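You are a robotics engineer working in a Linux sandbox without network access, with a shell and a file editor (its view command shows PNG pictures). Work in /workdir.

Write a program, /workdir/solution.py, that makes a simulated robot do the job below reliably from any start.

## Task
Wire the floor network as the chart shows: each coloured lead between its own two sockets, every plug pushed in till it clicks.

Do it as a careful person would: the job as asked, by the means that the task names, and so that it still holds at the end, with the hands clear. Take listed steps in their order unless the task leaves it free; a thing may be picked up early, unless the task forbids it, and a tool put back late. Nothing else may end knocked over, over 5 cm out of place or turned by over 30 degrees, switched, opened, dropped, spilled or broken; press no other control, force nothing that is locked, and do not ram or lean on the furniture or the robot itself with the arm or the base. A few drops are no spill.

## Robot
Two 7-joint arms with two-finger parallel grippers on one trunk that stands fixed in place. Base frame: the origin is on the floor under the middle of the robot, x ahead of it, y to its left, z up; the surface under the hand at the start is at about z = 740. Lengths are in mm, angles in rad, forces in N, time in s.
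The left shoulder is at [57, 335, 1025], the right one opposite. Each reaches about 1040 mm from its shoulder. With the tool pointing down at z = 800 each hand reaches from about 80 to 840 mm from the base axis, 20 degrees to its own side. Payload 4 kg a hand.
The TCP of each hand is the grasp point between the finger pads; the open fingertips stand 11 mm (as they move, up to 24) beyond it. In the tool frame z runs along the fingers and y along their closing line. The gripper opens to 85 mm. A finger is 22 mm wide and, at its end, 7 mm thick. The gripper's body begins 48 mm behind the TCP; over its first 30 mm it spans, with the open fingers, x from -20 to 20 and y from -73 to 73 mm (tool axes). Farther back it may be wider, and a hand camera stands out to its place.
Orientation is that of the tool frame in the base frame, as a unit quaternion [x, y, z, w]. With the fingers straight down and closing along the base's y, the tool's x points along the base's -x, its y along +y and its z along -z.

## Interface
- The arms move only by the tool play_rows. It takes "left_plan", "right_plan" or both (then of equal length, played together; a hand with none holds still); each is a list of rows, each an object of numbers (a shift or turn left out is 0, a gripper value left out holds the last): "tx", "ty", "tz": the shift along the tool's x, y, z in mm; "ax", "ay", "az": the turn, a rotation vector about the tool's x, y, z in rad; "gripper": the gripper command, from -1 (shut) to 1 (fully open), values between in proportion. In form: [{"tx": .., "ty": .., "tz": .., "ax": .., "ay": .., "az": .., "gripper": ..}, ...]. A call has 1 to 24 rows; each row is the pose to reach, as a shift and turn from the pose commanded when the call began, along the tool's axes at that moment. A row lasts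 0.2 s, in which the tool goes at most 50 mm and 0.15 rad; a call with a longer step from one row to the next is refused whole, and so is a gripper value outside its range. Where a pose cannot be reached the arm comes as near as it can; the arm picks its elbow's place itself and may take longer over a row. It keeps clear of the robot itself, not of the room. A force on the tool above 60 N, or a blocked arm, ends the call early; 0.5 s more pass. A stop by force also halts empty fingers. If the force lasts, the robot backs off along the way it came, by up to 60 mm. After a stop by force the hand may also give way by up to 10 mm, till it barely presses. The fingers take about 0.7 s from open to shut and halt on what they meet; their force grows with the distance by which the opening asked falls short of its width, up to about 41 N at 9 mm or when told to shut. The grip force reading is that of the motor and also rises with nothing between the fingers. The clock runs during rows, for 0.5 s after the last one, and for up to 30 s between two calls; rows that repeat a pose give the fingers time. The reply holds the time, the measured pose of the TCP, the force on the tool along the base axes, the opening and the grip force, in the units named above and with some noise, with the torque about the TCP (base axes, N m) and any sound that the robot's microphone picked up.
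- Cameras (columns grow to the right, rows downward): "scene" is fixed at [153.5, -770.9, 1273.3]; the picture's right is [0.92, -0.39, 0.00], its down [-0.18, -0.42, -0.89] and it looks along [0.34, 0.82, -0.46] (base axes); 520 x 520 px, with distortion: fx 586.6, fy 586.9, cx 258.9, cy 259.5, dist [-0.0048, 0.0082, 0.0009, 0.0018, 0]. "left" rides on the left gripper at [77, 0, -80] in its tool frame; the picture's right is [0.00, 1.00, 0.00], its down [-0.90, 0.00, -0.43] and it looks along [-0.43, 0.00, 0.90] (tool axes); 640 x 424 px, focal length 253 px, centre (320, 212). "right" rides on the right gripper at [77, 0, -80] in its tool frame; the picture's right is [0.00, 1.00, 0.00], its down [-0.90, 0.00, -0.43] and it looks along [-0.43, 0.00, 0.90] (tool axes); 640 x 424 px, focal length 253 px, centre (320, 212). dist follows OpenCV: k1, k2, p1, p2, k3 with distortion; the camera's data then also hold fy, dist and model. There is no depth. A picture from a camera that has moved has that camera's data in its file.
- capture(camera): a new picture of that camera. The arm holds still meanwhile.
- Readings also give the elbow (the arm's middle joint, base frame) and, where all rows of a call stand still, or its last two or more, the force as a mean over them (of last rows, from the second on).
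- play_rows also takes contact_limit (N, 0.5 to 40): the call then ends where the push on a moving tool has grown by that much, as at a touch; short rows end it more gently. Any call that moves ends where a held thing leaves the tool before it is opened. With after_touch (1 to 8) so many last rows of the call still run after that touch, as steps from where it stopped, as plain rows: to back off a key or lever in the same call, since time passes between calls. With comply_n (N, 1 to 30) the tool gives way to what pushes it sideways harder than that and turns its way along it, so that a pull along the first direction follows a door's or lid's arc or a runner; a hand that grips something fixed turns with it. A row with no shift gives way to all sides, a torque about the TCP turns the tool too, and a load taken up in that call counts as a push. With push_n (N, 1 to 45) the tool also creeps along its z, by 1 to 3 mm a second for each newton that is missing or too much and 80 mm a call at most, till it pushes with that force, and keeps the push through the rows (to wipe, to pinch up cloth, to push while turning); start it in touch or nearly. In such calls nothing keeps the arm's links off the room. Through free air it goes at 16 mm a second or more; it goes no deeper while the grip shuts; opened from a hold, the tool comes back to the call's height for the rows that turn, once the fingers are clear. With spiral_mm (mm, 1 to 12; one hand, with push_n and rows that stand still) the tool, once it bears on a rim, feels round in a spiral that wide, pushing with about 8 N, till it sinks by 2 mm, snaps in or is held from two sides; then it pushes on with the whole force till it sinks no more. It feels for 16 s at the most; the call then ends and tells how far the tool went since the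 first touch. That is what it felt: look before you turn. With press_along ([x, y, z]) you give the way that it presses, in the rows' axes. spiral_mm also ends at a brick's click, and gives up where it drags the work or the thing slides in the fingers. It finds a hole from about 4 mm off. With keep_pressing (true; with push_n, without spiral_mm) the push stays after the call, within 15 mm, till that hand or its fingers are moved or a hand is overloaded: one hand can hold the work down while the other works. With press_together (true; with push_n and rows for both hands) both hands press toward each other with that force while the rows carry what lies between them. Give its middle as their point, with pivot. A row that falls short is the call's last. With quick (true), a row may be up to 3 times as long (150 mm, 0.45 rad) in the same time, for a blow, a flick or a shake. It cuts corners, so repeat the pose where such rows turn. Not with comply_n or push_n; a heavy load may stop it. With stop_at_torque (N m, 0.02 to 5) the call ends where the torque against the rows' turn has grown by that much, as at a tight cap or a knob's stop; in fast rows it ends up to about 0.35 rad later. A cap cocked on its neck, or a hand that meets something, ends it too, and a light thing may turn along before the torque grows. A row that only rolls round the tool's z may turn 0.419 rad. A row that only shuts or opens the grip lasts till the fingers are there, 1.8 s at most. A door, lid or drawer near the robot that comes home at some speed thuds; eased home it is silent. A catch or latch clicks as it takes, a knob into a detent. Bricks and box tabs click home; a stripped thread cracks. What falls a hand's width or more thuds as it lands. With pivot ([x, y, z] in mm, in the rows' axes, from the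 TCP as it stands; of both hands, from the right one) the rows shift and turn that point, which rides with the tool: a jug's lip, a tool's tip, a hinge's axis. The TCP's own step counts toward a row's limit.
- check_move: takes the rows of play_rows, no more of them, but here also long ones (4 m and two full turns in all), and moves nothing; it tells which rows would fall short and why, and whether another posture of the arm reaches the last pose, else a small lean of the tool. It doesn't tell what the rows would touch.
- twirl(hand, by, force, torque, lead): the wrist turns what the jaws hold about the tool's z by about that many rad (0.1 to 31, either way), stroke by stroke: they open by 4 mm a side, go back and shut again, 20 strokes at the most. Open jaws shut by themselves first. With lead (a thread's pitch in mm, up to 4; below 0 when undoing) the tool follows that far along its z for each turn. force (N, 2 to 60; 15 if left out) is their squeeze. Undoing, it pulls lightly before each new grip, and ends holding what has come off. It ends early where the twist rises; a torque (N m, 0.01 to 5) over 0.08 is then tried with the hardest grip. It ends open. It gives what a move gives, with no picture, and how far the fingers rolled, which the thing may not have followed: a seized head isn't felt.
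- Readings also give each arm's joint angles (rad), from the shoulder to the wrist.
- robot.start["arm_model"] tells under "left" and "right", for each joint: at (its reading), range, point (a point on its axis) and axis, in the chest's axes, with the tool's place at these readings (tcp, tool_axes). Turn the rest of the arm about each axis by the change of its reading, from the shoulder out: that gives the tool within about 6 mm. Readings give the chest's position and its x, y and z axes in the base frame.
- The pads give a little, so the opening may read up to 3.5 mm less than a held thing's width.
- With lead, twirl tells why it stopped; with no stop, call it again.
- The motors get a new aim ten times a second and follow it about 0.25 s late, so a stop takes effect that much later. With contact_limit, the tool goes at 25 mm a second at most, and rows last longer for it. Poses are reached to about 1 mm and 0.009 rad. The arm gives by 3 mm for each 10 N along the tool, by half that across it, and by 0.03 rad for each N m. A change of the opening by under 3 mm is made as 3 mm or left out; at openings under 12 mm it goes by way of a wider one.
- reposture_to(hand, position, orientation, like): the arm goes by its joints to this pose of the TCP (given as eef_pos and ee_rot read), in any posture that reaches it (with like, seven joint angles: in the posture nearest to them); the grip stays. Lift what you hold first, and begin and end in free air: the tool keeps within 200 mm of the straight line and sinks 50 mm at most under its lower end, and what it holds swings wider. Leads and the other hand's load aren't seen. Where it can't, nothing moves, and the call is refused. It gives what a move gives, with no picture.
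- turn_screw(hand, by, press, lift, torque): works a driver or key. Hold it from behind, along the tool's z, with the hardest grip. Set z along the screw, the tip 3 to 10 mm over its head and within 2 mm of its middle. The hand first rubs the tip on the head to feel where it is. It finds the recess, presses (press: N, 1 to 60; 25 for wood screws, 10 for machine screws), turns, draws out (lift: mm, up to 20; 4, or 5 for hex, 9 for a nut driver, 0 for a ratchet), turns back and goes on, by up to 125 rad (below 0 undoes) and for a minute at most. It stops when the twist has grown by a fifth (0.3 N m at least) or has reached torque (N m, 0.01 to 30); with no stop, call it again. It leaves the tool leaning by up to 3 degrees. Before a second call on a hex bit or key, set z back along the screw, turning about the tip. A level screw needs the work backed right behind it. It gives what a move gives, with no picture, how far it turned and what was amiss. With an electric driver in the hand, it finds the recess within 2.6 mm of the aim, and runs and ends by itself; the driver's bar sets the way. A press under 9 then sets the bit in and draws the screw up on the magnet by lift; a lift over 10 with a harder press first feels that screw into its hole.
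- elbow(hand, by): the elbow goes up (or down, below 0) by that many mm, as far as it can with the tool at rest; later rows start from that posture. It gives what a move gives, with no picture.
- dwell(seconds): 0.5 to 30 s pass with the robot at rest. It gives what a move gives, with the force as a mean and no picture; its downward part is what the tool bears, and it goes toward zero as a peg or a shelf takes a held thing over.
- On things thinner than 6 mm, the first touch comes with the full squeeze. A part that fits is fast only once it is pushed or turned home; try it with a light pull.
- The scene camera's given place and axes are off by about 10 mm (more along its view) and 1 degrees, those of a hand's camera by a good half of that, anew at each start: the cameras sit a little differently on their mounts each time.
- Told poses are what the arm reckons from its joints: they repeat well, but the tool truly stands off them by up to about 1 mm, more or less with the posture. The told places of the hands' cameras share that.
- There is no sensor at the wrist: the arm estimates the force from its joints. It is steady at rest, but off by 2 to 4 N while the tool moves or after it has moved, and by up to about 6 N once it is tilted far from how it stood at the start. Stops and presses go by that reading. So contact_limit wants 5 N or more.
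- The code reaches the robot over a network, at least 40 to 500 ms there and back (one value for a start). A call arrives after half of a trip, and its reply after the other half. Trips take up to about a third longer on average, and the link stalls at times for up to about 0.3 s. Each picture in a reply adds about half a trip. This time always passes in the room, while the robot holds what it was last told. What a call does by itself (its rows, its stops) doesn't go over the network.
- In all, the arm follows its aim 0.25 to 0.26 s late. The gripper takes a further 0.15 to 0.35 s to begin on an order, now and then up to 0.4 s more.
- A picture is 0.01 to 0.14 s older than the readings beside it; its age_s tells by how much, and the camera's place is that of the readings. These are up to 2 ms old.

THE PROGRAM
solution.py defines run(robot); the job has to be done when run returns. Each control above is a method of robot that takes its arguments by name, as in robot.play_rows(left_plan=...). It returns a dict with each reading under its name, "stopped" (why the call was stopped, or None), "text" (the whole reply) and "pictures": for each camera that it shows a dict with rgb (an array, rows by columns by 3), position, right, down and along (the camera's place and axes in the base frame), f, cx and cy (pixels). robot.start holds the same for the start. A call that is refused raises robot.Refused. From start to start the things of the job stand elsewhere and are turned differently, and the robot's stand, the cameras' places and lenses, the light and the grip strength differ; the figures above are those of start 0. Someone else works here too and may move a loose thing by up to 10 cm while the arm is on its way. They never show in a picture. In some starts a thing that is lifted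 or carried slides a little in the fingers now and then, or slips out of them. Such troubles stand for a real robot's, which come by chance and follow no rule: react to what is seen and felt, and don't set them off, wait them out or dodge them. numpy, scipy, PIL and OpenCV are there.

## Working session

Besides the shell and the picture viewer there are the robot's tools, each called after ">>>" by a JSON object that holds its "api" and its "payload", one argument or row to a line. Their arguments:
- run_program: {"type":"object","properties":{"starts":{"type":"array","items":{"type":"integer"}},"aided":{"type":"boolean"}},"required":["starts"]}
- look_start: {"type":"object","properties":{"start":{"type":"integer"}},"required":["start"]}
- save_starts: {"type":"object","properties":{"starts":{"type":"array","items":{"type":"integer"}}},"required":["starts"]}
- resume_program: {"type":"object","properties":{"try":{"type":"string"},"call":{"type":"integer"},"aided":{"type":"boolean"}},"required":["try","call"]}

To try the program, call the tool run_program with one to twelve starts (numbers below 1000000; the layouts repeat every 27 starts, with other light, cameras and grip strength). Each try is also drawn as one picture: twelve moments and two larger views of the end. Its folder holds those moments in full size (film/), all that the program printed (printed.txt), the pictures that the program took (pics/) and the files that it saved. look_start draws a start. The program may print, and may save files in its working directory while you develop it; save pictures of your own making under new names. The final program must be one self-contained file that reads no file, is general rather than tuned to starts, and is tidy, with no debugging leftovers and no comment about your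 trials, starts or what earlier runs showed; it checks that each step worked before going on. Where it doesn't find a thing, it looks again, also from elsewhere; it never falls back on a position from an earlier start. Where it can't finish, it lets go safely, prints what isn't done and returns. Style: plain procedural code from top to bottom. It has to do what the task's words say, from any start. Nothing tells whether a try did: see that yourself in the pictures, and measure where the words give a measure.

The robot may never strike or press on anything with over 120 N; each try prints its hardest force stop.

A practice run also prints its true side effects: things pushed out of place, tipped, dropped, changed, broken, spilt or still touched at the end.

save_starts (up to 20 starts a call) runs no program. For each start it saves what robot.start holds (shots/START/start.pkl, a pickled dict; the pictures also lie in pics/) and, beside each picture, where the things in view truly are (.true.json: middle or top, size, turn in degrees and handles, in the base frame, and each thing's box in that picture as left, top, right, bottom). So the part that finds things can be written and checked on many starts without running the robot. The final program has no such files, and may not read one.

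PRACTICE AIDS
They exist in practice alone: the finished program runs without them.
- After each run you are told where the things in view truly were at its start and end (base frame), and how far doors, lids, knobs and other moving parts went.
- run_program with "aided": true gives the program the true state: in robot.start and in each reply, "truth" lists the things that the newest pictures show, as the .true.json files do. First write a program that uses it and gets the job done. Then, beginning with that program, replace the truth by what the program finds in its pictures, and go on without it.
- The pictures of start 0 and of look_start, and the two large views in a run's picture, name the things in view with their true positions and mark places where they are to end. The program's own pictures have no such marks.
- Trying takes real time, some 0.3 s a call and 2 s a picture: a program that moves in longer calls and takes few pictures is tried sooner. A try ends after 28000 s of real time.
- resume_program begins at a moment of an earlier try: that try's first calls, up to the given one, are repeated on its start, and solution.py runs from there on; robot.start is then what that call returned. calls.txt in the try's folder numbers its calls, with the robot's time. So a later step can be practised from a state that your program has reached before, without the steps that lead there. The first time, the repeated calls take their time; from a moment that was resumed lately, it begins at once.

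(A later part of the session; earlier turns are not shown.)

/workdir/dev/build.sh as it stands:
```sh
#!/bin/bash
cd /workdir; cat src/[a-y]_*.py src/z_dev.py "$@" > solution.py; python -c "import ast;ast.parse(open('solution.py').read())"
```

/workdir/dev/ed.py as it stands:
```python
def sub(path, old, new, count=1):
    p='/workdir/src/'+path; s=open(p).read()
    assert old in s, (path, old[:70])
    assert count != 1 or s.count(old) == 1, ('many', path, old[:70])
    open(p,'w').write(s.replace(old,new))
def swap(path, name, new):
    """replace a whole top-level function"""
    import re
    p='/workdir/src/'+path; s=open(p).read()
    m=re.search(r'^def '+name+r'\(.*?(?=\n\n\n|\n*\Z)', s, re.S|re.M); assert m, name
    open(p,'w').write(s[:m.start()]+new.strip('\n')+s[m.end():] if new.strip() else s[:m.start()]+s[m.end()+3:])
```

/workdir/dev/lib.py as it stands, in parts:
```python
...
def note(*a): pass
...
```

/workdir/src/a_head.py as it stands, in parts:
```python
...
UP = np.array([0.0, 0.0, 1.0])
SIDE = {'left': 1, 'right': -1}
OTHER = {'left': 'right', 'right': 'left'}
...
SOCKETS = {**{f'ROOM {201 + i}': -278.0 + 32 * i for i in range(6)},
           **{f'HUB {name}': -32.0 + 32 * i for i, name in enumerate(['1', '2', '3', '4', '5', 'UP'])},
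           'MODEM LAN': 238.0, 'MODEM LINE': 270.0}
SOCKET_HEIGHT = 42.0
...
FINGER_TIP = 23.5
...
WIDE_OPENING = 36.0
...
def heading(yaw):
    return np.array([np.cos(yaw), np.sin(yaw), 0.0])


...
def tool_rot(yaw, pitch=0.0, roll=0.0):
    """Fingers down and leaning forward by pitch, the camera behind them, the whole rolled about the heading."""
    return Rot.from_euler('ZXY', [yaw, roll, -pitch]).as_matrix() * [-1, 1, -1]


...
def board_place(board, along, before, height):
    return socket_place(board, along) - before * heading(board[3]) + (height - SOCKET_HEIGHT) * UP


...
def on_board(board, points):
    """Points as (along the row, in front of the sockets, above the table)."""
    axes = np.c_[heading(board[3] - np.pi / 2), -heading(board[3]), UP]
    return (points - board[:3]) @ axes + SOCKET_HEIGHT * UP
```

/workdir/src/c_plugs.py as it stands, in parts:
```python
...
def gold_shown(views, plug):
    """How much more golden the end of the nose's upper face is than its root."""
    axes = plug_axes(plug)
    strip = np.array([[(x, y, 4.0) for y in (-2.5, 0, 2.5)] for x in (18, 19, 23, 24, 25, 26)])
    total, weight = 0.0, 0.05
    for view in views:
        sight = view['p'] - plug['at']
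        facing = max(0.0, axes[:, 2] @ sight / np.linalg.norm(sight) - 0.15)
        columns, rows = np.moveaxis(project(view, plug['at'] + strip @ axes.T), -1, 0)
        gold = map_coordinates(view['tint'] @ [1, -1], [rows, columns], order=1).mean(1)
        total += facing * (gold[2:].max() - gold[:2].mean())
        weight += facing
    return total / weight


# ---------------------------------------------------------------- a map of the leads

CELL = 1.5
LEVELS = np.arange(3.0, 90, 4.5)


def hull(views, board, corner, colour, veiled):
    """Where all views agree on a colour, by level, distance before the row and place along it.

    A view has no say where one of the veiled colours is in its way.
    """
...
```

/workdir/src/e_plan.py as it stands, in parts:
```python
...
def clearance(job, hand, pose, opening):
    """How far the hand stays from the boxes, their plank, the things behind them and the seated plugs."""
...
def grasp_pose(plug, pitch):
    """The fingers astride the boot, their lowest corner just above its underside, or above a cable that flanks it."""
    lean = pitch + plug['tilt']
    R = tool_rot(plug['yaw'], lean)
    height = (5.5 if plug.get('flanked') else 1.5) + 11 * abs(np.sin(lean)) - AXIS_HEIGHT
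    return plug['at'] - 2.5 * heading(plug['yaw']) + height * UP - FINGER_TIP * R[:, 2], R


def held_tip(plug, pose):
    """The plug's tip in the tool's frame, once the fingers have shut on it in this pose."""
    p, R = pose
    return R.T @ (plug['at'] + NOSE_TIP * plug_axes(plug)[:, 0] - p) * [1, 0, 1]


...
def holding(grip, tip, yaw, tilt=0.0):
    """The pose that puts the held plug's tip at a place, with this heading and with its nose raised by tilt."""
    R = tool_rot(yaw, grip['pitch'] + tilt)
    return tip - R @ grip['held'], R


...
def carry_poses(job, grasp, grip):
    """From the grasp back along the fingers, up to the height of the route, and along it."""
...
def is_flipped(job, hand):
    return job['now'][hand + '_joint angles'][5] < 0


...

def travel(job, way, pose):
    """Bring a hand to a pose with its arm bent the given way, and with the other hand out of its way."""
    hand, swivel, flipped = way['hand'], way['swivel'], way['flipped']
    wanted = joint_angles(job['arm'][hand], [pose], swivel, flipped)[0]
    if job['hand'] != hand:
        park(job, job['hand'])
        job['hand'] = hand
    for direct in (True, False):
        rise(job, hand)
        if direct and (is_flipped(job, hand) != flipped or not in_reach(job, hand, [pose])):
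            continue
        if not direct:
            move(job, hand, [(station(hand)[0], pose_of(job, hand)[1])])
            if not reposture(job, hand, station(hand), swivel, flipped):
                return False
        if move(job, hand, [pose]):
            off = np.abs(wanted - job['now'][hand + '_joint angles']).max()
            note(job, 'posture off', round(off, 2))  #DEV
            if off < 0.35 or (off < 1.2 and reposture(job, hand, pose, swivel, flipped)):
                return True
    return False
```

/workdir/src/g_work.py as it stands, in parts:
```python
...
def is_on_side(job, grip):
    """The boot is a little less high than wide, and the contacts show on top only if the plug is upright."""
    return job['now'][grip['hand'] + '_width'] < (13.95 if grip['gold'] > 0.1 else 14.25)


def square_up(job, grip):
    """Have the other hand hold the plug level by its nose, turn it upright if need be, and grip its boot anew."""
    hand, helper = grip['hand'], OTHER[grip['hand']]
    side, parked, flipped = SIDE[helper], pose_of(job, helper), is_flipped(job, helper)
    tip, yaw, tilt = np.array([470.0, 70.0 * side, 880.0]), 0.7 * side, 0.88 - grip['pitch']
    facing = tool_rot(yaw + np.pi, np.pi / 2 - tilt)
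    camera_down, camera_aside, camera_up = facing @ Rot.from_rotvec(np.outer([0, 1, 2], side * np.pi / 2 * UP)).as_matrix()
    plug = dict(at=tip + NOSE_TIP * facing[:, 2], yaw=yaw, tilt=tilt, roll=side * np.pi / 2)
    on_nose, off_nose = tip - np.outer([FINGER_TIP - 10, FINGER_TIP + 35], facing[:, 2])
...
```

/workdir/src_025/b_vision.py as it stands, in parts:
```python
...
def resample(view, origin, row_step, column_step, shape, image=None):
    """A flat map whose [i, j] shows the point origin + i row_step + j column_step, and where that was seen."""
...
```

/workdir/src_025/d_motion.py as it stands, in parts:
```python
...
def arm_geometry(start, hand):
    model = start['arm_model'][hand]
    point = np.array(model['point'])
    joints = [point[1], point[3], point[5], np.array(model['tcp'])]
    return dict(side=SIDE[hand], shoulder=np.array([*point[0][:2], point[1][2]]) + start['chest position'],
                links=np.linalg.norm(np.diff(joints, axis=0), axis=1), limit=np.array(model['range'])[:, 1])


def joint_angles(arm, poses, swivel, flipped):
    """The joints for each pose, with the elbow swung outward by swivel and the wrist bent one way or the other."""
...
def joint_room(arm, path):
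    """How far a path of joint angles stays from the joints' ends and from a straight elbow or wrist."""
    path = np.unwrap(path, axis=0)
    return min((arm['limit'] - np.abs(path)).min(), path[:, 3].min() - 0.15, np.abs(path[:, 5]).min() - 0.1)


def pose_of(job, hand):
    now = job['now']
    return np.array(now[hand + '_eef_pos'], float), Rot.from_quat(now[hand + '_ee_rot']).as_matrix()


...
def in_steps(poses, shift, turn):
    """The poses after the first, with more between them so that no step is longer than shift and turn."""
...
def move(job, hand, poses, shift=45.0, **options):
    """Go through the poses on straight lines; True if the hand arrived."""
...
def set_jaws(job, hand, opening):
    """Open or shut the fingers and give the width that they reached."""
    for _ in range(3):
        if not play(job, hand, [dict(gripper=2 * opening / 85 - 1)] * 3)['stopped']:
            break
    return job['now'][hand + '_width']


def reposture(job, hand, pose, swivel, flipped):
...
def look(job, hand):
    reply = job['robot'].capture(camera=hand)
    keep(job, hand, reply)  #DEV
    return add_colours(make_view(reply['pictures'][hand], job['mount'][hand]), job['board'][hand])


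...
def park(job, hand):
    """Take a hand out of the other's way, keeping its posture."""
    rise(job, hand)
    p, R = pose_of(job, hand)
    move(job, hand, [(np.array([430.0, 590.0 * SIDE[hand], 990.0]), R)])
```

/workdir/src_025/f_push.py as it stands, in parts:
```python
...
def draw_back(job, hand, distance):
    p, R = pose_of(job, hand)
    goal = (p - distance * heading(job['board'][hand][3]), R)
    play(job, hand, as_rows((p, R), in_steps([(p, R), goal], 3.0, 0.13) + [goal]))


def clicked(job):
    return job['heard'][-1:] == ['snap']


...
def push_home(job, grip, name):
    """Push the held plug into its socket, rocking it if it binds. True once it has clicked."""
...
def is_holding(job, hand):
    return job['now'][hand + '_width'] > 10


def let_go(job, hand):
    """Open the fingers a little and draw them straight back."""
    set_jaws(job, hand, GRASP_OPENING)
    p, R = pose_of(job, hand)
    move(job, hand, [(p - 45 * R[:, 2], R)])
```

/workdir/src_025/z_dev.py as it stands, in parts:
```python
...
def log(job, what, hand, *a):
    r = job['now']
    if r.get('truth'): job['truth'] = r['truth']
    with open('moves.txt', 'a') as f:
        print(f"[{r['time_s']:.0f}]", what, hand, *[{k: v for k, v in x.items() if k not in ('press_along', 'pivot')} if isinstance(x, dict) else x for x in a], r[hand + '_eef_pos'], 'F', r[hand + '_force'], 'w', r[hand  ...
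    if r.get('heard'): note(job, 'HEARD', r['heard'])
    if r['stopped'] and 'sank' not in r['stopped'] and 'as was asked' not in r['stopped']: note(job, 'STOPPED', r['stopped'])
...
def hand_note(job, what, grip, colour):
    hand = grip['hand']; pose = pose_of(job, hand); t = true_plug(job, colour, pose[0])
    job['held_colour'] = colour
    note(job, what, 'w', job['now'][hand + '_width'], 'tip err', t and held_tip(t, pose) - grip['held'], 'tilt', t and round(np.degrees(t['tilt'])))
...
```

```bash
cd /workdir && cp -r src src_029 && cat > /tmp/e.py <<'EOF'
exec(open('/workdir/dev/ed.py').read())
sub('c_plugs.py', '''    return total / weight
''', '''    return total / weight


def faces_contacts(view, pose):
    """Whether the nose that a hand in this pose holds turns its golden, striped face to that hand's camera."""
    p, R = pose
    face = resample(view, p + R @ [4, -4, FINGER_TIP - 15], 0.25 * R[:, 2], 0.25 * R[:, 1], (48, 32))[0]
    logs = np.log(face.astype(np.float32) + 6)
    grey, gold = logs.mean(-1), (logs[..., 0] - logs[..., 2]).mean(1)
    stripes = np.median(np.abs(grey - cv2.blur(grey, (7, 1))), 1).max()
    band = cv2.morphologyEx(gold[None], cv2.MORPH_TOPHAT, np.ones((1, 21)), borderType=cv2.BORDER_REPLICATE).max()
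    return 4 * stripes + band > 0.25
''')
sub('e_plan.py', '''def travel(job''', '''def nose_poses(helper, tip, yaw, tilt):
    """The helping hand's way onto a plug's nose, with its camera to the side, and its quarter turns down and up."""
    side, facing = SIDE[helper], tool_rot(yaw + np.pi, np.pi / 2 - tilt)
    down, aside, up = facing @ Rot.from_rotvec(np.outer([0, 1, 2], side * np.pi / 2 * UP)).as_matrix()
    on, off = tip - np.outer([FINGER_TIP - 10, FINGER_TIP + 35], facing[:, 2])
    return [(off + [0, 130 * side, 70], aside), (off, aside), (on, aside), (on, down), (on, up)]


def plan_meeting(job, grip):
    """The nearest place, heading and tilt at which both hands can hold a plug with its lead slack; or None."""
    hand, helper = grip['hand'], OTHER[grip['hand']]
    side, start = SIDE[helper], pose_of(job, hand)
    roots = [board_place(job['board'][hand], SOCKETS[name], 85, SOCKET_HEIGHT) for name in grip['scan']['fixed']]
    options = []
    for x, y, yaw, tilt in itertools.product((430, 470), range(-200, 251, 50), (0.7, 0.95), (0.2, 0.4, 0.6)):
        tip = np.array([x, side * y, 885.0])
        offering, taking = [start, holding(grip, tip, side * yaw, tilt)], nose_poses(helper, tip, side * yaw, tilt)
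        rooms = [joint_room(job['arm'][arm], joint_angles(job['arm'][arm], in_steps(poses, 80.0, 0.3), 0.5, flipped))
                 for arm, poses, flipped in ((hand, offering, is_flipped(job, hand)), (helper, taking, False))]
        slack = all(np.linalg.norm(tip - 80 * heading(side * yaw) - root) < 400 for root in roots)
        if slack and min(rooms) > 0.1 and min(clearance(job, helper, pose, WIDE_OPENING) for pose in taking) > 20:
            cost = np.linalg.norm(tip - start[0]) / 400 + 4 * max(0.0, 0.3 - min(rooms)) - tilt / 4
            options.append((cost, (tip, side * yaw, tilt)))
    return min(options, key=lambda option: option[0], default=(0, None))[1]


def travel(job''')
swap('g_work.py', 'square_up', '''
def regrip(job, grip, meeting, tip):
    """With the plug's nose in the other hand, let go of its boot, have it turned upright if need be, and grip anew."""
    hand, helper = grip['hand'], OTHER[grip['hand']]
    p, R = pose_of(job, helper)
    in_helper = R.T @ (tip - p) * [1, 0, 1]
    note(job, 'TURN nose', job['now'][helper + '_width'], job['now'][helper + '_force'], job['now'][hand + '_force'], in_helper)  #DEV
    set_jaws(job, hand, WIDE_OPENING)
    job['tag'] = ('nose', grip['plug']['colour'])  #DEV
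    if job['now'][helper + '_width'] > 9.8:  # the nose is 8 mm high and 11.6 mm wide
        *_, camera_down, camera_up = nose_poses(helper, *meeting)
        note(job, 'TURN contacts', faces_contacts(look(job, helper), pose_of(job, helper)))  #DEV
        move(job, helper, [camera_up if faces_contacts(look(job, helper), pose_of(job, helper)) else camera_down])
    p, R = pose_of(job, helper)
    tip = p + R @ in_helper
    level = dict(at=np.zeros(3), yaw=0.0, tilt=0.0, roll=0.0)
    grip['held'] = held_tip(level, grasp_pose(level, grip['pitch']))
    move(job, hand, [holding(grip, tip, *meeting[1:])], shift=5)
    set_jaws(job, hand, 0.0)
    p, R = pose_of(job, hand)
    note(job, 'TURNED', job['now'][hand + '_width'], job['now'][helper + '_force'], job['now'][hand + '_force'], R.T @ (tip - p) - grip['held'])  #DEV
    grip['held'] = R.T @ (tip - p) * [1, 0, 1]


def square_up(job, grip):
    """Have the other hand take the held plug by its nose, to set it straight in the fingers. True if that was done."""
    hand, helper = grip['hand'], OTHER[grip['hand']]
    parked, flipped, meeting = pose_of(job, helper), is_flipped(job, helper), plan_meeting(job, grip)
    note(job, 'TURN meeting', hand, meeting)  #DEV
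    if meeting is None:
        return False
    away, before, on_nose = nose_poses(helper, *meeting)[:3]
    if not (move(job, hand, [holding(grip, *meeting)], shift=25) and reposture(job, helper, away, 0.5, False)):
        return False
    set_jaws(job, helper, WIDE_OPENING)
    taken = (move(job, helper, [before]) and move(job, helper, [on_nose], shift=5, contact_limit=8)
             and set_jaws(job, helper, 0.0) > 5)
    if taken:
        p, R = pose_of(job, hand)
        regrip(job, grip, meeting, p + R @ grip['held'])
    let_go(job, helper)
    job['tag'] = ('nose', grip['plug']['colour']); look(job, helper)  #DEV
    move(job, helper, [(away[0], pose_of(job, helper)[1])])
    if not reposture(job, helper, parked, 0.5, flipped):
        park(job, helper)
    return taken
''')
swap('g_work.py', 'seat', '''
def insert(job, grip, name):
    """Bring the held plug down before its socket and push it home. True once it has clicked; else it is drawn back."""
    hand, poses = grip['hand'], carry_poses(job, grip['taken'], grip)[-2:]
    if not (move(job, hand, poses, shift=25) and is_holding(job, hand)):
        return False
    job['tag'] = ('standoff', grip['plug']['colour'], name, grip); look(job, hand); hand_note(job, 'standoff', grip, grip['plug']['colour'])  #DEV
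    job['shaken'] |= 'pop' in job['heard']
    job['heard'].clear()
    if push_home(job, grip, name):
        job['heard'].clear()
        return True
    note(job, 'NOT HOME')  #DEV
    draw_back(job, hand, 30)
    move(job, hand, poses[:1], shift=25)
    return False


def seat(job, grip, name):
    """Carry the held plug to its socket and seat it, squaring it up if it is askew. True once it has clicked.

    A lead that is loose at both ends is squared up only if it must be, as it could slide off the table meanwhile.
    """
    hand = grip['hand']
    if not (move(job, hand, carry_poses(job, grip['taken'], grip)[:-1], shift=25) and is_holding(job, hand)):
        return False
    if is_on_side(job, grip):
        square_up(job, grip)
    if insert(job, grip, name):
        return True
    return bool(grip['scan']['fixed']) and is_holding(job, hand) and square_up(job, grip) and insert(job, grip, name)
''')
EOF
python /tmp/e.py && cat > dev/t_meet.py <<'EOF'
exec(open('/workdir/dev/lib.py').read())
import warnings; warnings.simplefilter('ignore')
st = pickle.load(open('shots/4/start.pkl','rb'))
arms={h: arm_geometry(st,h) for h in SIDE}
seen=set(); chart={'HUB 3':'ROOM 202','HUB 1':'ROOM 203','HUB 4':'ROOM 205','HUB 2':'ROOM 206','MODEM LAN':'HUB UP'}
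for d in sorted(glob.glob('runs/02[0-5]*')+glob.glob('runs/01[6-9]*'))[::-1]:
    lay=int(d.split('start')[1])%27
    if lay in seen: continue
    try: ks=pickle.load(open(d+'/kept.pkl','rb'))['kept']
    except Exception: continue
    out=[]
    for k in ks:
        if k['tag'][0]!='standoff' or k['tag'][2] not in chart: continue
        h=k['hand']; name=k['tag'][2]; grip=dict(k['tag'][3],scan=dict(fixed=[chart[name]]))
        job=dict(arm=arms,now=k['reading'],board=k['board'],seated={n:0 for n in k['seated']})
        t=time.time(); m=plan_meeting(job,grip); t=time.time()-t
        out.append(name[-3:]+h[0]+(' %d %d %.2f %.1f'%(*m[0][:2],*m[1:]) if m else ' NONE'))
    if out: seen.add(lay); print(lay,' | '.join(out),'%.2f'%t)
EOF
python dev/t_meet.py
```

```text
25 B 1r NONE | B 2r NONE | B 3r NONE | B 4r NONE | LANr NONE 0.21
4 B 1r 470 150 0.95 0.6 | B 2r 470 150 0.95 0.6 | B 3r 470 150 0.95 0.6 | B 4r 470 100 0.95 0.6 | LANr 430 0 0.95 0.2 0.20
13 B 1r 470 0 0.95 0.2 | B 2r 470 0 0.95 0.2 | B 3r 470 0 0.95 0.2 | B 4r 470 0 0.95 0.2 | LANr 470 -150 0.95 0.2 0.20
21 B 1r 430 200 0.95 0.6 | B 2r 430 200 0.95 0.6 | B 3r 470 150 0.95 0.6 | B 4r 470 100 0.95 0.4 | LANr 470 -100 0.95 0.2 0.20
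19 B 1l 470 150 -0.95 0.2 | B 2l 470 -50 -0.95 0.4 | B 3l 470 150 -0.95 0.2 | B 4l 470 0 -0.95 0.4 | LANr 470 150 0.95 0.6 0.18
18 B 1l 470 150 -0.95 0.2 | B 2r 430 100 0.95 0.6 | B 2r 430 100 0.95 0.6 | B 3r NONE | B 4r 430 100 0.95 0.6 | LANr 430 100 0.95 0.6 0.20
17 B 1r 430 200 0.95 0.6 | B 2r 470 150 0.95 0.6 | B 3r 470 150 0.95 0.6 | B 4r 470 150 0.95 0.6 | LANr 430 0 0.95 0.2 0.20
16 B 1r 430 50 0.95 0.2 | B 2r 430 50 0.95 0.2 | B 3r 430 50 0.95 0.2 | B 4r 430 50 0.95 0.2 | LANr 430 50 0.95 0.2 0.18
14 B 1r 470 100 0.95 0.4 | B 2r 430 0 0.95 0.2 | B 3r 430 0 0.95 0.2 | B 4r 470 0 0.95 0.2 | LANr 470 -50 0.95 0.2 0.19
12 B 1r 430 0 0.95 0.2 | B 2r 470 -50 0.95 0.2 | B 3r 470 100 0.95 0.4 | B 4r 470 -150 0.95 0.2 | LANr 470 -150 0.95 0.2 0.17
10 B 1r NONE | B 2r NONE | B 3r NONE | B 4r NONE | LANr NONE 0.20
2 B 1l 470 150 -0.95 0.2 | B 2l 470 150 -0.95 0.2 | B 3l 470 200 -0.95 0.2 | B 4l 470 -50 -0.95 0.4 | LANr 470 0 0.95 0.2 0.19
5 B 1r NONE | B 2r NONE | B 3r NONE | B 4r NONE | LANr NONE 0.20
26 B 1l 470 150 -0.95 0.2 | B 2r 430 200 0.95 0.6 | B 3r 430 200 0.95 0.6 | B 4r 430 200 0.95 0.6 | LANr 430 0 0.95 0.2 0.20
20 B 1r 470 150 0.95 0.6 | B 2r 430 100 0.95 0.2 | B 3r 470 150 0.95 0.6 | B 4r 470 100 0.95 0.6 | LANr 430 0 0.95 0.2 0.20
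11 B 1r 470 150 0.95 0.6 | B 2r 470 150 0.95 0.6 | B 3r 470 100 0.95 0.6 | B 4r 430 100 0.95 0.2 | LANr 470 -150 0.95 0.2 0.20
9 B 1l 470 150 -0.95 0.2 | B 2l 470 -100 -0.95 0.4 | B 3l 470 200 -0.95 0.2 | B 4r 470 150 0.95 0.6 | LANr 470 150 0.95 0.6 0.18
8 B 1r NONE | B 2r NONE | B 3r NONE | B 4r NONE | LANr NONE 0.20
7 B 1l 470 150 -0.95 0.2 | B 2r 430 100 0.95 0.6 | B 3r NONE | B 4r 430 100 0.95 0.6 | LANr 430 100 0.95 0.6 0.20
6 B 1r 470 150 0.95 0.6 | B 2r 470 150 0.95 0.6 | B 3r 470 100 0.95 0.6 | B 4r 470 100 0.95 0.6 | LANr 430 0 0.95 0.2 0.20
3 B 1r 470 150 0.95 0.6 | B 2r 470 100 0.95 0.6 | B 3r 430 0 0.95 0.2 | B 4r 430 0 0.95 0.2 | LANr 430 -50 0.95 0.2 0.19
1 B 1l 470 50 -0.95 0.2 | B 2l 470 -100 -0.95 0.4 | B 3l 470 50 -0.95 0.2 | B 4r 470 100 0.95 0.4 | LANr 470 -50 0.95 0.2 0.20
0 B 1r 430 100 0.95 0.6 | B 2r 430 100 0.95 0.6 | B 3r 430 100 0.95 0.6 | B 4r 430 100 0.95 0.6 | LANr 430 100 0.95 0.6 0.20
22 B 1r 470 100 0.95 0.6 | B 2r 470 100 0.95 0.6 | B 3r 430 0 0.95 0.2 | B 4r 430 50 0.95 0.2 | LANr 430 -50 0.95 0.2 0.20
15 B 1r 470 150 0.95 0.6 | B 2r 470 150 0.95 0.6 | B 3r 470 150 0.95 0.6 | B 4r 470 100 0.95 0.6 | LANr 430 0 0.95 0.2 0.21
24 B 1r NONE | B 2r NONE | B 3r NONE | B 4r NONE | LANr NONE | LANr NONE 0.21
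23 B 1r 470 150 0.95 0.6 | B 2r 470 100 0.95 0.6 | B 3r 470 100 0.95 0.6 | B 4r 470 100 0.95 0.6 | LANr 470 -200 0.95 0.2 0.22
```

View /workdir/start0/pics/000_scene.png

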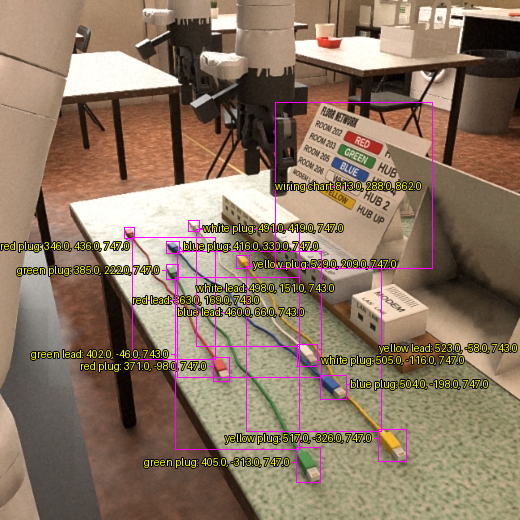

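```bash
cd /workdir && cat > /tmp/t.py <<'EOF'
exec(open('/workdir/dev/lib.py').read())
import json
boards={}
for d in sorted(glob.glob('runs/02[0-5]*')+glob.glob('runs/01[6-9]*')):
    try: boards[int(d.split('start')[1])%27]=[k for k in pickle.load(open(d+'/kept.pkl','rb'))['kept'] if k['board']][0]['board']['left']
    except Exception: pass
for lay in range(0,27,2):
    f=f'shots/{lay}/pics/000_scene.true.json'
    if not os.path.exists(f): f=(glob.glob(f'shots/{lay}/**/*scene*.true.json',recursive=True) or [None])[0]
    if not f: continue
    T=json.load(open(f)); T=T if isinstance(T,list) else T.get('things',T)
    print(lay,[(t['name'],on_board(boards[lay],np.array(t.get('centre') or t.get('top'))).round().astype(int).tolist(),t.get('size')) for t in T if 'plug' not in t['name'] and 'socket' not in t['name'] and 'lead' not in t['name']])
EOF
python /tmp/t.py | cut -c1-420
```

```text
0 [('wiring chart', [-140, -235, 124], [380.0, 169.0, 244.0])]
2 []
4 [('wiring chart', [-148, -198, 121], [380.0, 169.0, 244.0])]
6 []
8 [('wiring chart', [-143, -206, 123], [380.0, 169.0, 244.0])]
10 [('wiring chart', [-185, -205, 122], [380.0, 169.0, 244.0])]
12 [('separator leaflet', [281, -207, 134], [420.0, 193.0, 265.0])]
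14 [('separator leaflet', [284, -204, 133], [420.0, 193.0, 265.0])]
16 [('separator leaflet', [283, -206, 133], [420.0, 193.0, 265.0])]
18 [('wiring chart', [-199, -207, 122], [380.0, 169.0, 244.0])]
20 [('wiring chart', [-159, -197, 123], [380.0, 169.0, 244.0])]
22 [('wiring chart', [-183, -214, 124], [380.0, 169.0, 244.0])]
24 [('wiring chart', [-150, -201, 123], [380.0, 169.0, 244.0])]
26 [('wiring chart', [-190, -221, 123], [380.0, 169.0, 244.0])]
```

```bash
cd /workdir && cat > /tmp/e.py <<'EOF'
exec(open('/workdir/dev/ed.py').read())
sub('e_plan.py', "(0.7, 0.95), (0.2, 0.4, 0.6)):", "(0.7, 0.95, 1.2), (0.2, 0.4, 0.6, 0.8)):")
sub('e_plan.py', "for pose in taking) > 20:", "for pose in taking) > 10:")
sub('e_plan.py', "0.3 - min(rooms)) - tilt / 4", "0.3 - min(rooms)) + abs(tilt - 0.6) / 4")
EOF
python /tmp/e.py; python dev/t_meet.py | sort -n
```

```text
0 B 1r 430 150 0.95 0.6 | B 2r 430 150 0.95 0.6 | B 3r 430 150 0.95 0.6 | B 4r 430 150 0.95 0.6 | LANr 470 -50 1.20 0.2 0.49
1 B 1l 470 50 -0.95 0.2 | B 2l 470 -100 -0.95 0.4 | B 3l 470 50 -0.95 0.2 | B 4r 470 100 0.95 0.4 | LANr 470 -50 0.95 0.2 0.48
2 B 1l 470 150 -0.95 0.2 | B 2l 470 150 -0.95 0.2 | B 3l 470 200 -0.95 0.2 | B 4l 470 -50 -1.20 0.6 | LANr 470 0 0.95 0.2 0.46
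3 B 1r 470 150 0.95 0.6 | B 2r 470 100 0.95 0.6 | B 3r 430 0 0.95 0.2 | B 4r 430 0 0.95 0.2 | LANr 430 -50 0.95 0.2 0.45
4 B 1r 470 150 0.95 0.6 | B 2r 470 150 0.95 0.6 | B 3r 470 0 1.20 0.2 | B 4r 470 0 1.20 0.2 | LANr 470 -50 1.20 0.2 0.49
5 B 1r 430 200 0.70 0.8 | B 2r 430 200 0.70 0.8 | B 3r 430 200 0.70 0.8 | B 4r 470 200 0.95 0.8 | LANr 430 -50 1.20 0.2 0.48
6 B 1r 470 150 0.95 0.6 | B 2r 470 150 0.95 0.6 | B 3r 470 100 0.95 0.6 | B 4r 470 100 0.95 0.6 | LANr 470 -50 1.20 0.2 0.51
7 B 1l 470 150 -0.95 0.2 | B 2r 430 200 0.95 0.6 | B 3r 430 200 0.95 0.6 | B 4r 430 150 0.95 0.6 | LANr 470 -50 1.20 0.2 0.48
8 B 1r 430 150 0.95 0.6 | B 2r 430 150 0.95 0.6 | B 3r 430 150 0.95 0.6 | B 4r 430 200 0.70 0.8 | LANr 430 0 1.20 0.2 0.45
9 B 1l 470 150 -0.95 0.2 | B 2l 470 -100 -1.20 0.6 | B 3l 470 200 -0.95 0.2 | B 4r 470 150 0.95 0.6 | LANr 470 150 0.95 0.6 0.53
10 B 1r 430 200 0.70 0.8 | B 2r 430 150 0.95 0.6 | B 3r 430 150 0.95 0.6 | B 4r 430 150 0.95 0.6 | LANr 430 -50 1.20 0.2 0.46
11 B 1r 470 150 0.95 0.6 | B 2r 470 150 0.95 0.6 | B 3r 470 100 0.95 0.6 | B 4r 430 100 0.95 0.2 | LANr 470 -50 0.95 0.2 0.47
12 B 1r 430 0 0.95 0.2 | B 2r 470 -50 1.20 0.2 | B 3r 470 100 1.20 0.6 | B 4r 470 -150 0.95 0.2 | LANr 470 -150 0.95 0.2 0.39
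13 B 1r 470 0 0.95 0.2 | B 2r 470 0 0.95 0.2 | B 3r 470 0 0.95 0.2 | B 4r 470 0 0.95 0.2 | LANr 470 -150 0.95 0.2 0.51
14 B 1r 470 100 0.95 0.4 | B 2r 430 0 0.95 0.2 | B 3r 430 0 0.95 0.2 | B 4r 470 0 0.95 0.2 | LANr 470 -150 0.95 0.2 0.43
15 B 1r 470 150 0.95 0.6 | B 2r 470 150 0.95 0.6 | B 3r 470 150 0.95 0.6 | B 4r 470 100 0.95 0.6 | LANr 470 -50 1.20 0.2 0.46
16 B 1r 430 50 0.95 0.2 | B 2r 430 0 0.95 0.2 | B 3r 430 50 0.95 0.2 | B 4r 430 50 0.95 0.2 | LANr 470 -50 1.20 0.2 0.41
17 B 1r 430 200 0.95 0.6 | B 2r 470 150 0.95 0.6 | B 3r 470 150 0.95 0.6 | B 4r 470 150 0.95 0.6 | LANr 470 -50 1.20 0.2 0.48
18 B 1l 470 150 -0.95 0.2 | B 2r 430 200 0.95 0.6 | B 2r 430 200 0.95 0.6 | B 3r 430 150 0.95 0.6 | B 4r 430 150 0.95 0.6 | LANr 430 0 1.20 0.2 0.46
19 B 1l 470 150 -0.95 0.2 | B 2l 470 -50 -0.95 0.4 | B 3l 470 150 -0.95 0.2 | B 4l 470 0 -0.95 0.4 | LANr 470 150 0.95 0.6 0.40
20 B 1r 470 150 0.95 0.6 | B 2r 430 100 0.95 0.2 | B 3r 470 150 0.95 0.6 | B 4r 470 100 0.95 0.6 | LANr 470 -50 1.20 0.2 0.46
21 B 1r 430 200 0.95 0.6 | B 2r 430 200 0.95 0.6 | B 3r 470 150 0.95 0.6 | B 4r 470 100 0.95 0.4 | LANr 470 -50 0.95 0.2 0.55
22 B 1r 470 100 0.95 0.6 | B 2r 470 100 0.95 0.6 | B 3r 430 0 0.95 0.2 | B 4r 470 100 0.95 0.4 | LANr 470 -50 1.20 0.2 0.52
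23 B 1r 470 150 0.95 0.6 | B 2r 470 100 0.95 0.6 | B 3r 470 100 0.95 0.6 | B 4r 470 0 0.95 0.2 | LANr 470 -50 0.95 0.2 0.47
24 B 1r 430 200 0.70 0.8 | B 2r 430 200 0.70 0.8 | B 3r 430 200 0.70 0.8 | B 4r 430 200 0.70 0.8 | LANr 430 100 1.20 0.6 | LANr 430 200 0.70 0.8 0.46
25 B 1r 430 200 0.70 0.8 | B 2r 430 200 0.70 0.8 | B 3r 430 200 0.70 0.8 | B 4r 430 200 0.70 0.8 | LANr 430 200 0.70 0.8 0.47
26 B 1l 470 150 -0.95 0.2 | B 2r 430 200 0.95 0.6 | B 3r 430 200 0.95 0.6 | B 4r 470 100 0.95 0.4 | LANr 470 -50 0.95 0.2 0.49
```

```bash
cd /workdir && cat > dev/x_stress.py <<'EOF'

_square_up = square_up
LIMIT = 9.8
def is_on_side(job, grip): return bool(grip['scan']['fixed'])
def square_up(job, grip):
    global LIMIT
    if len(job['seated']) % 2:
        LIMIT = 0; _square_up(job, grip)
    LIMIT = 9.8
    return _square_up(job, grip)
EOF
dev/build.sh dev/x_stress.py && sed -i "s/_width'\] > 9.8:/_width'] > LIMIT:/" solution.py && grep -n LIMIT solution.py
```

```text
1294:    if job['now'][helper + '_width'] > LIMIT:  # the nose is 8 mm high and 11.6 mm wide
1562:LIMIT = 9.8
1565:    global LIMIT
1567:        LIMIT = 0; _square_up(job, grip)
1568:    LIMIT = 9.8
```

>>> {"api": "run_program", "payload": {
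  "starts": [148,160,139,147,159,154]
}}

```text
start 148: the program ran to its end; ended at 1064 s after 553 calls; force stops 0; side effects: none; picture: runs/030_start148/film.png
truly, at the start (base frame, mm): red lead middle [458.0, 86.0, 743.0]; red plug middle [503.0, 350.0, 747.0], turned -7.0 degrees; red plug middle [382.0, -169.0, 747.0], turned 157.0 degrees; green lead middle [496.0, -30.0, 744.0]; green plug middle [563.0, 227.0, 747.0], turned -22.0 degrees; green plug middle [407.0, -276.0, 747.0], turned 143.0 degrees; yellow lead middle [429.0, -141.0, 743.0]; yellow plug middle [549.0, 96.0, 747.0], turned -20.0 degrees; yellow plug middle [306.0, -379.0, 747.0], turned 153.0 degrees; blue lead middle [638.0, 135.0, 744.0]; blue plug middle [750.0, 377.0, 747.0], turned -22.0 degrees; blue plug middle [487.0, -81.0, 752.0], turned 132.0 degrees; white lead middle [554.0, -83.0, 743.0]; white plug middle [616.0, 177.0, 747.0], turned -14.0 degrees; white plug middle [490.0, -343.0, 747.0], turned 166.0 degrees; wiring chart middle [899.0, 94.0, 862.0], turned -106.0 degrees
truly, at the end (base frame, mm): red lead middle [553.0, 101.0, 761.0]; red plug middle [705.0, 196.0, 782.0], turned -103.0 degrees; red plug middle [639.0, -72.0, 782.0], turned -104.0 degrees; green lead middle [544.0, 95.0, 757.0]; green plug middle [697.0, 166.0, 782.0], turned -104.0 degrees; green plug middle [654.0, -10.0, 782.0], turned -103.0 degrees; yellow lead middle [472.0, -178.0, 760.0]; yellow plug middle [616.0, -165.0, 782.0], turned -104.0 degrees; yellow plug middle [589.0, -271.0, 782.0], turned -104.0 degrees; blue lead middle [575.0, -38.0, 762.0]; blue plug middle [682.0, 103.0, 782.0], turned -104.0 degrees; blue plug middle [631.0, -103.0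, 782.0], turned -104.0 degrees; white lead middle [532.0, -1.0, 756.0]; white plug middle [674.0, 72.0, 782.0], turned -104.0 degrees; white plug middle [646.0, -41.0, 782.0], turned -104.0 degrees; wiring chart middle [899.0, 94.0, 862.0], turned -106.0 degrees
All plugs have clicked home.

start 160: the program ran to its end; ended at 1077 s after 591 calls; force stops 0; side effects: none; picture: runs/030_start160/film.png
truly, at the start (base frame, mm): red lead middle [332.0, 147.0, 743.0]; red plug middle [317.0, 414.0, 747.0], turned 3.0 degrees; red plug middle [348.0, -120.0, 747.0], turned -176.0 degrees; green lead middle [398.0, -99.0, 743.0]; green plug middle [370.0, 165.0, 747.0], turned -4.0 degrees; green plug middle [458.0, -359.0, 747.0], turned -166.0 degrees; yellow lead middle [489.0, -64.0, 748.0]; yellow plug middle [395.0, 183.0, 747.0], turned -49.0 degrees; yellow plug middle [623.0, -295.0, 747.0], turned -91.0 degrees; blue lead middle [516.0, -10.0, 743.0]; blue plug middle [501.0, 257.0, 747.0], turned 2.0 degrees; blue plug middle [525.0, -277.0, 747.0], turned -177.0 degrees; white lead middle [498.0, -57.0, 744.0]; white plug middle [461.0, 199.0, 747.0], turned -11.0 degrees; white plug middle [567.0, -311.0, 747.0], turned -173.0 degrees; wiring chart middle [728.0, 298.0, 862.0], turned -77.0 degrees
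truly, at the end (base frame, mm): red lead middle [417.0, 154.0, 763.0]; red plug middle [510.0, 311.0, 782.0], turned -77.0 degrees; red plug middle [569.0, 41.0, 782.0], turned -78.0 degrees; green lead middle [409.0, 150.0, 759.0]; green plug middle [517.0, 280.0, 782.0], turned -78.0 degrees; green plug middle [555.0, 103.0, 782.0], turned -77.0 degrees; yellow lead middle [466.0, -132.0, 760.0]; yellow plug middle [590.0, -53.0, 782.0], turned -78.0 degrees; yellow plug middle [613.0, -160.0, 783.0], turned -77.0 degrees; blue lead middle [430.0, 70.0, 761.0]; blue plug middle [530.0, 217.0, 782.0], turned -77.0 degrees; blue plug middle [576.0, 10.0, 782.0], turned -77.0 degrees; white lead middle [429.0, 71.0, 758.0]; white plug middle [537.0, 186.0, 782.0], turned -77.0 degrees; white plug middle [562.0, 72.0, 782.0], turned -77.0 degrees; wiring chart middle [728.0, 298.0, 862.0], turned -77.0 degrees
All plugs have clicked home.

start 139: the program ran to its end; ended at 1237 s after 655 calls; force stops 0; side effects: none; picture: runs/030_start139/film.png
truly, at the start (base frame, mm): red lead middle [461.0, 251.0, 743.0]; red plug middle [481.0, 518.0, 747.0], turned -4.0 degrees; red plug middle [444.0, -16.0, 747.0], turned 179.0 degrees; green lead middle [556.0, -139.0, 743.0]; green plug middle [485.0, 118.0, 747.0], turned 9.0 degrees; green plug middle [651.0, -389.0, 747.0], turned -159.0 degrees; yellow lead middle [586.0, -59.0, 743.0]; yellow plug middle [556.0, 206.0, 747.0], turned 3.0 degrees; yellow plug middle [600.0, -323.0, 747.0], turned 170.0 degrees; blue lead middle [581.0, 138.0, 744.0]; blue plug middle [573.0, 405.0, 747.0], turned 0.0 degrees; blue plug middle [578.0, -129.0, 747.0], turned 174.0 degrees; white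 lead middle [678.0, -66.0, 743.0]; white plug middle [616.0, 194.0, 747.0], turned 13.0 degrees; white plug middle [740.0, -326.0, 747.0], turned -166.0 degrees; wiring chart middle [853.0, 234.0, 862.0], turned -82.0 degrees
truly, at the end (base frame, mm): red lead middle [460.0, 180.0, 751.0]; red plug middle [631.0, 300.0, 782.0], turned -82.0 degrees; red plug middle [494.0, -34.0, 747.0], turned -143.0 degrees; green lead middle [527.0, 133.0, 759.0]; green plug middle [636.0, 268.0, 782.0], turned -81.0 degrees; green plug middle [662.0, 89.0, 782.0], turned -80.0 degrees; yellow lead middle [576.0, -284.0, 747.0]; yellow plug middle [449.0, -48.0, 747.0], turned -52.0 degrees; yellow plug middle [713.0, -514.0, 747.0], turned -21.0 degrees; blue lead middle [546.0, 56.0, 760.0]; blue plug middle [645.0, 205.0, 782.0], turned -81.0 degrees; blue plug middle [676.0, -6.0, 782.0], turned -81.0 degrees; white lead middle [546.0, 54.0, 759.0]; white plug middle [650.0, 173.0, 782.0], turned -81.0 degrees; white plug middle [667.0, 57.0, 782.0], turned -81.0 degrees; wiring chart middle [853.0, 234.0, 862.0], turned -82.0 degrees
Not plugged in: HUB 3, HUB UP, MODEM LAN

start 147: the program ran to its end; ended at 1106 s after 593 calls; force stops 0; side effects: none; picture: runs/030_start147/film.png
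truly, at the start (base frame, mm): red lead middle [415.0, -113.0, 743.0]; red plug middle [450.0, 153.0, 747.0], turned -8.0 degrees; red plug middle [380.0, -378.0, 747.0], turned 172.0 degrees; green lead middle [429.0, -222.0, 743.0]; green plug middle [455.0, 42.0, 747.0], turned 3.0 degrees; green plug middle [370.0, -482.0, 747.0], turned 167.0 degrees; yellow lead middle [534.0, -360.0, 744.0]; yellow plug middle [525.0, -94.0, 747.0], turned -1.0 degrees; yellow plug middle [532.0, -626.0, 747.0], turned 178.0 degrees; blue lead middle [494.0, -149.0, 743.0]; blue plug middle [511.0, 118.0, 747.0], turned 1.0 degrees; blue plug middle [438.0, -409.0, 747.0], turned 159.0 degrees; white lead middle [546.0, -279.0, 743.0]; white plug middle [643.0, -30.0, 747.0], turned -21.0 degrees; white plug middle [448.0, -529.0, 747.0], turned 158.0 degrees; separator leaflet middle [799.0, -522.0, 873.0], turned 78.0 degrees
truly, at the end (base frame, mm): red lead middle [543.0, -75.0, 763.0]; red plug middle [694.0, 39.0, 782.0], turned -101.0 degrees; red plug middle [637.0, -232.0, 782.0], turned -102.0 degrees; green lead middle [537.0, -60.0, 758.0]; green plug middle [688.0, 8.0, 782.0], turned -102.0 degrees; green plug middle [651.0, -169.0, 782.0], turned -102.0 degrees; yellow lead middle [474.0, -345.0, 760.0]; yellow plug middle [618.0, -326.0, 782.0], turned -102.0 degrees; yellow plug middle [595.0, -433.0, 781.0], turned -102.0 degrees; blue lead middle [522.0, -139.0, 759.0]; blue plug middle [674.0, -55.0, 782.0], turned -101.0 degrees; blue plug middle [631.0, -263.0, 782.0], turned -102.0 degrees; white lead middle [527.0, -164.0, 759.0]; white plug middle [668.0, -86.0, 782.0], turned -101.0 degrees; white plug middle [644.0, -201.0, 782.0], turned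 -101.0 degrees; wiring chart middle [886.0, -62.0, 862.0], turned -100.0 degrees
All plugs have clicked home.

start 159: the program ran to its end; ended at 1316 s after 719 calls; force stops 0; side effects: none; picture: runs/030_start159/film.png
truly, at the start (base frame, mm): red lead middle [376.0, 328.0, 743.0]; red plug middle [312.0, 588.0, 747.0], turned 13.0 degrees; red plug middle [457.0, 74.0, 747.0], turned -157.0 degrees; green lead middle [369.0, 109.0, 743.0]; green plug middle [340.0, 375.0, 747.0], turned 4.0 degrees; green plug middle [402.0, -157.0, 747.0], turned -174.0 degrees; yellow lead middle [456.0, 31.0, 743.0]; yellow plug middle [376.0, 285.0, 747.0], turned 12.0 degrees; yellow plug middle [552.0, -218.0, 747.0], turned -159.0 degrees; blue lead middle [474.0, 229.0, 744.0]; blue plug middle [444.0, 494.0, 747.0], turned 8.0 degrees; blue plug middle [510.0, -35.0, 747.0], turned -171.0 degrees; white lead middle [536.0, 102.0, 743.0]; white plug middle [421.0, 336.0, 747.0], turned 43.0 degrees; white plug middle [602.0, -156.0, 747.0], turned -164.0 degrees; wiring chart middle [715.0, 384.0, 862.0], turned -76.0 degrees
truly, at the end (base frame, mm): red lead middle [400.0, 261.0, 759.0]; red plug middle [484.0, 422.0, 782.0], turned -75.0 degrees; red plug middle [555.0, 154.0, 782.0], turned -76.0 degrees; green lead middle [389.0, 261.0, 760.0]; green plug middle [493.0, 391.0, 782.0], turned -75.0 degrees; green plug middle [539.0, 216.0, 782.0], turned -75.0 degrees; yellow lead middle [459.0, -31.0, 759.0]; yellow plug middle [580.0, 62.0, 782.0], turned -76.0 degrees; yellow plug middle [608.0, -44.0, 781.0], turned -75.0 degrees; blue lead middle [422.0, 171.0, 759.0]; blue plug middle [509.0, 329.0, 782.0], turned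 -75.0 degrees; blue plug middle [563.0, 124.0, 782.0], turned -75.0 degrees; white lead middle [433.0, 177.0, 756.0]; white plug middle [517.0, 299.0, 782.0], turned -75.0 degrees; white plug middle [547.0, 186.0, 782.0], turned 104.0 degrees; wiring chart middle [715.0, 384.0, 862.0], turned -76.0 degrees
All plugs have clicked home.

start 154: the program ran to its end; ended at 1047 s after 585 calls; force stops 0; side effects: none; picture: runs/030_start154/film.png
truly, at the start (base frame, mm): red lead middle [439.0, 309.0, 743.0]; red plug middle [415.0, 576.0, 747.0], turned 5.0 degrees; red plug middle [463.0, 43.0, 747.0], turned -175.0 degrees; green lead middle [509.0, 180.0, 743.0]; green plug middle [445.0, 440.0, 747.0], turned 14.0 degrees; green plug middle [572.0, -80.0, 747.0], turned -166.0 degrees; yellow lead middle [722.0, 3.0, 743.0]; yellow plug middle [669.0, 263.0, 747.0], turned 15.0 degrees; yellow plug middle [722.0, -261.0, 747.0], turned 173.0 degrees; blue lead middle [557.0, 212.0, 743.0]; blue plug middle [494.0, 472.0, 747.0], turned 14.0 degrees; blue plug middle [619.0, -48.0, 747.0], turned -166.0 degrees; white lead middle [662.0, 171.0, 743.0]; white plug middle [642.0, 436.0, 747.0], turned 4.0 degrees; white plug middle [692.0, -93.0, 747.0], turned -176.0 degrees
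truly, at the end (base frame, mm): red lead middle [550.0, 337.0, 763.0]; red plug middle [650.0, 492.0, 782.0], turned -80.0 degrees; red plug middle [697.0, 219.0, 782.0], turned -81.0 degrees; green lead middle [539.0, 347.0, 759.0]; green plug middle [656.0, 460.0, 782.0], turned -81.0 degrees; green plug middle [686.0, 282.0, 782.0], turned -80.0 degrees; yellow lead middle [587.0, 58.0, 761.0]; yellow plug middle [713.0, 124.0, 782.0], turned -81.0 degrees; yellow plug middle [732.0, 17.0, 782.0], turned -80.0 degrees; blue lead middle [552.0, 277.0, 761.0]; blue plug middle [667.0, 397.0, 782.0], turned -80.0 degrees; blue plug middle [702.0, 187.0, 782.0], turned -80.0 degrees; white lead middle [552.0, 267.0, 758.0]; white plug middle [672.0, 366.0, 782.0], turned -80.0 degrees; white plug middle [692.0, 250.0, 782.0], turned -80.0 degrees; wiring chart middle [889.0, 460.0, 862.0], turned -75.0 degrees
All plugs have clicked home.
```

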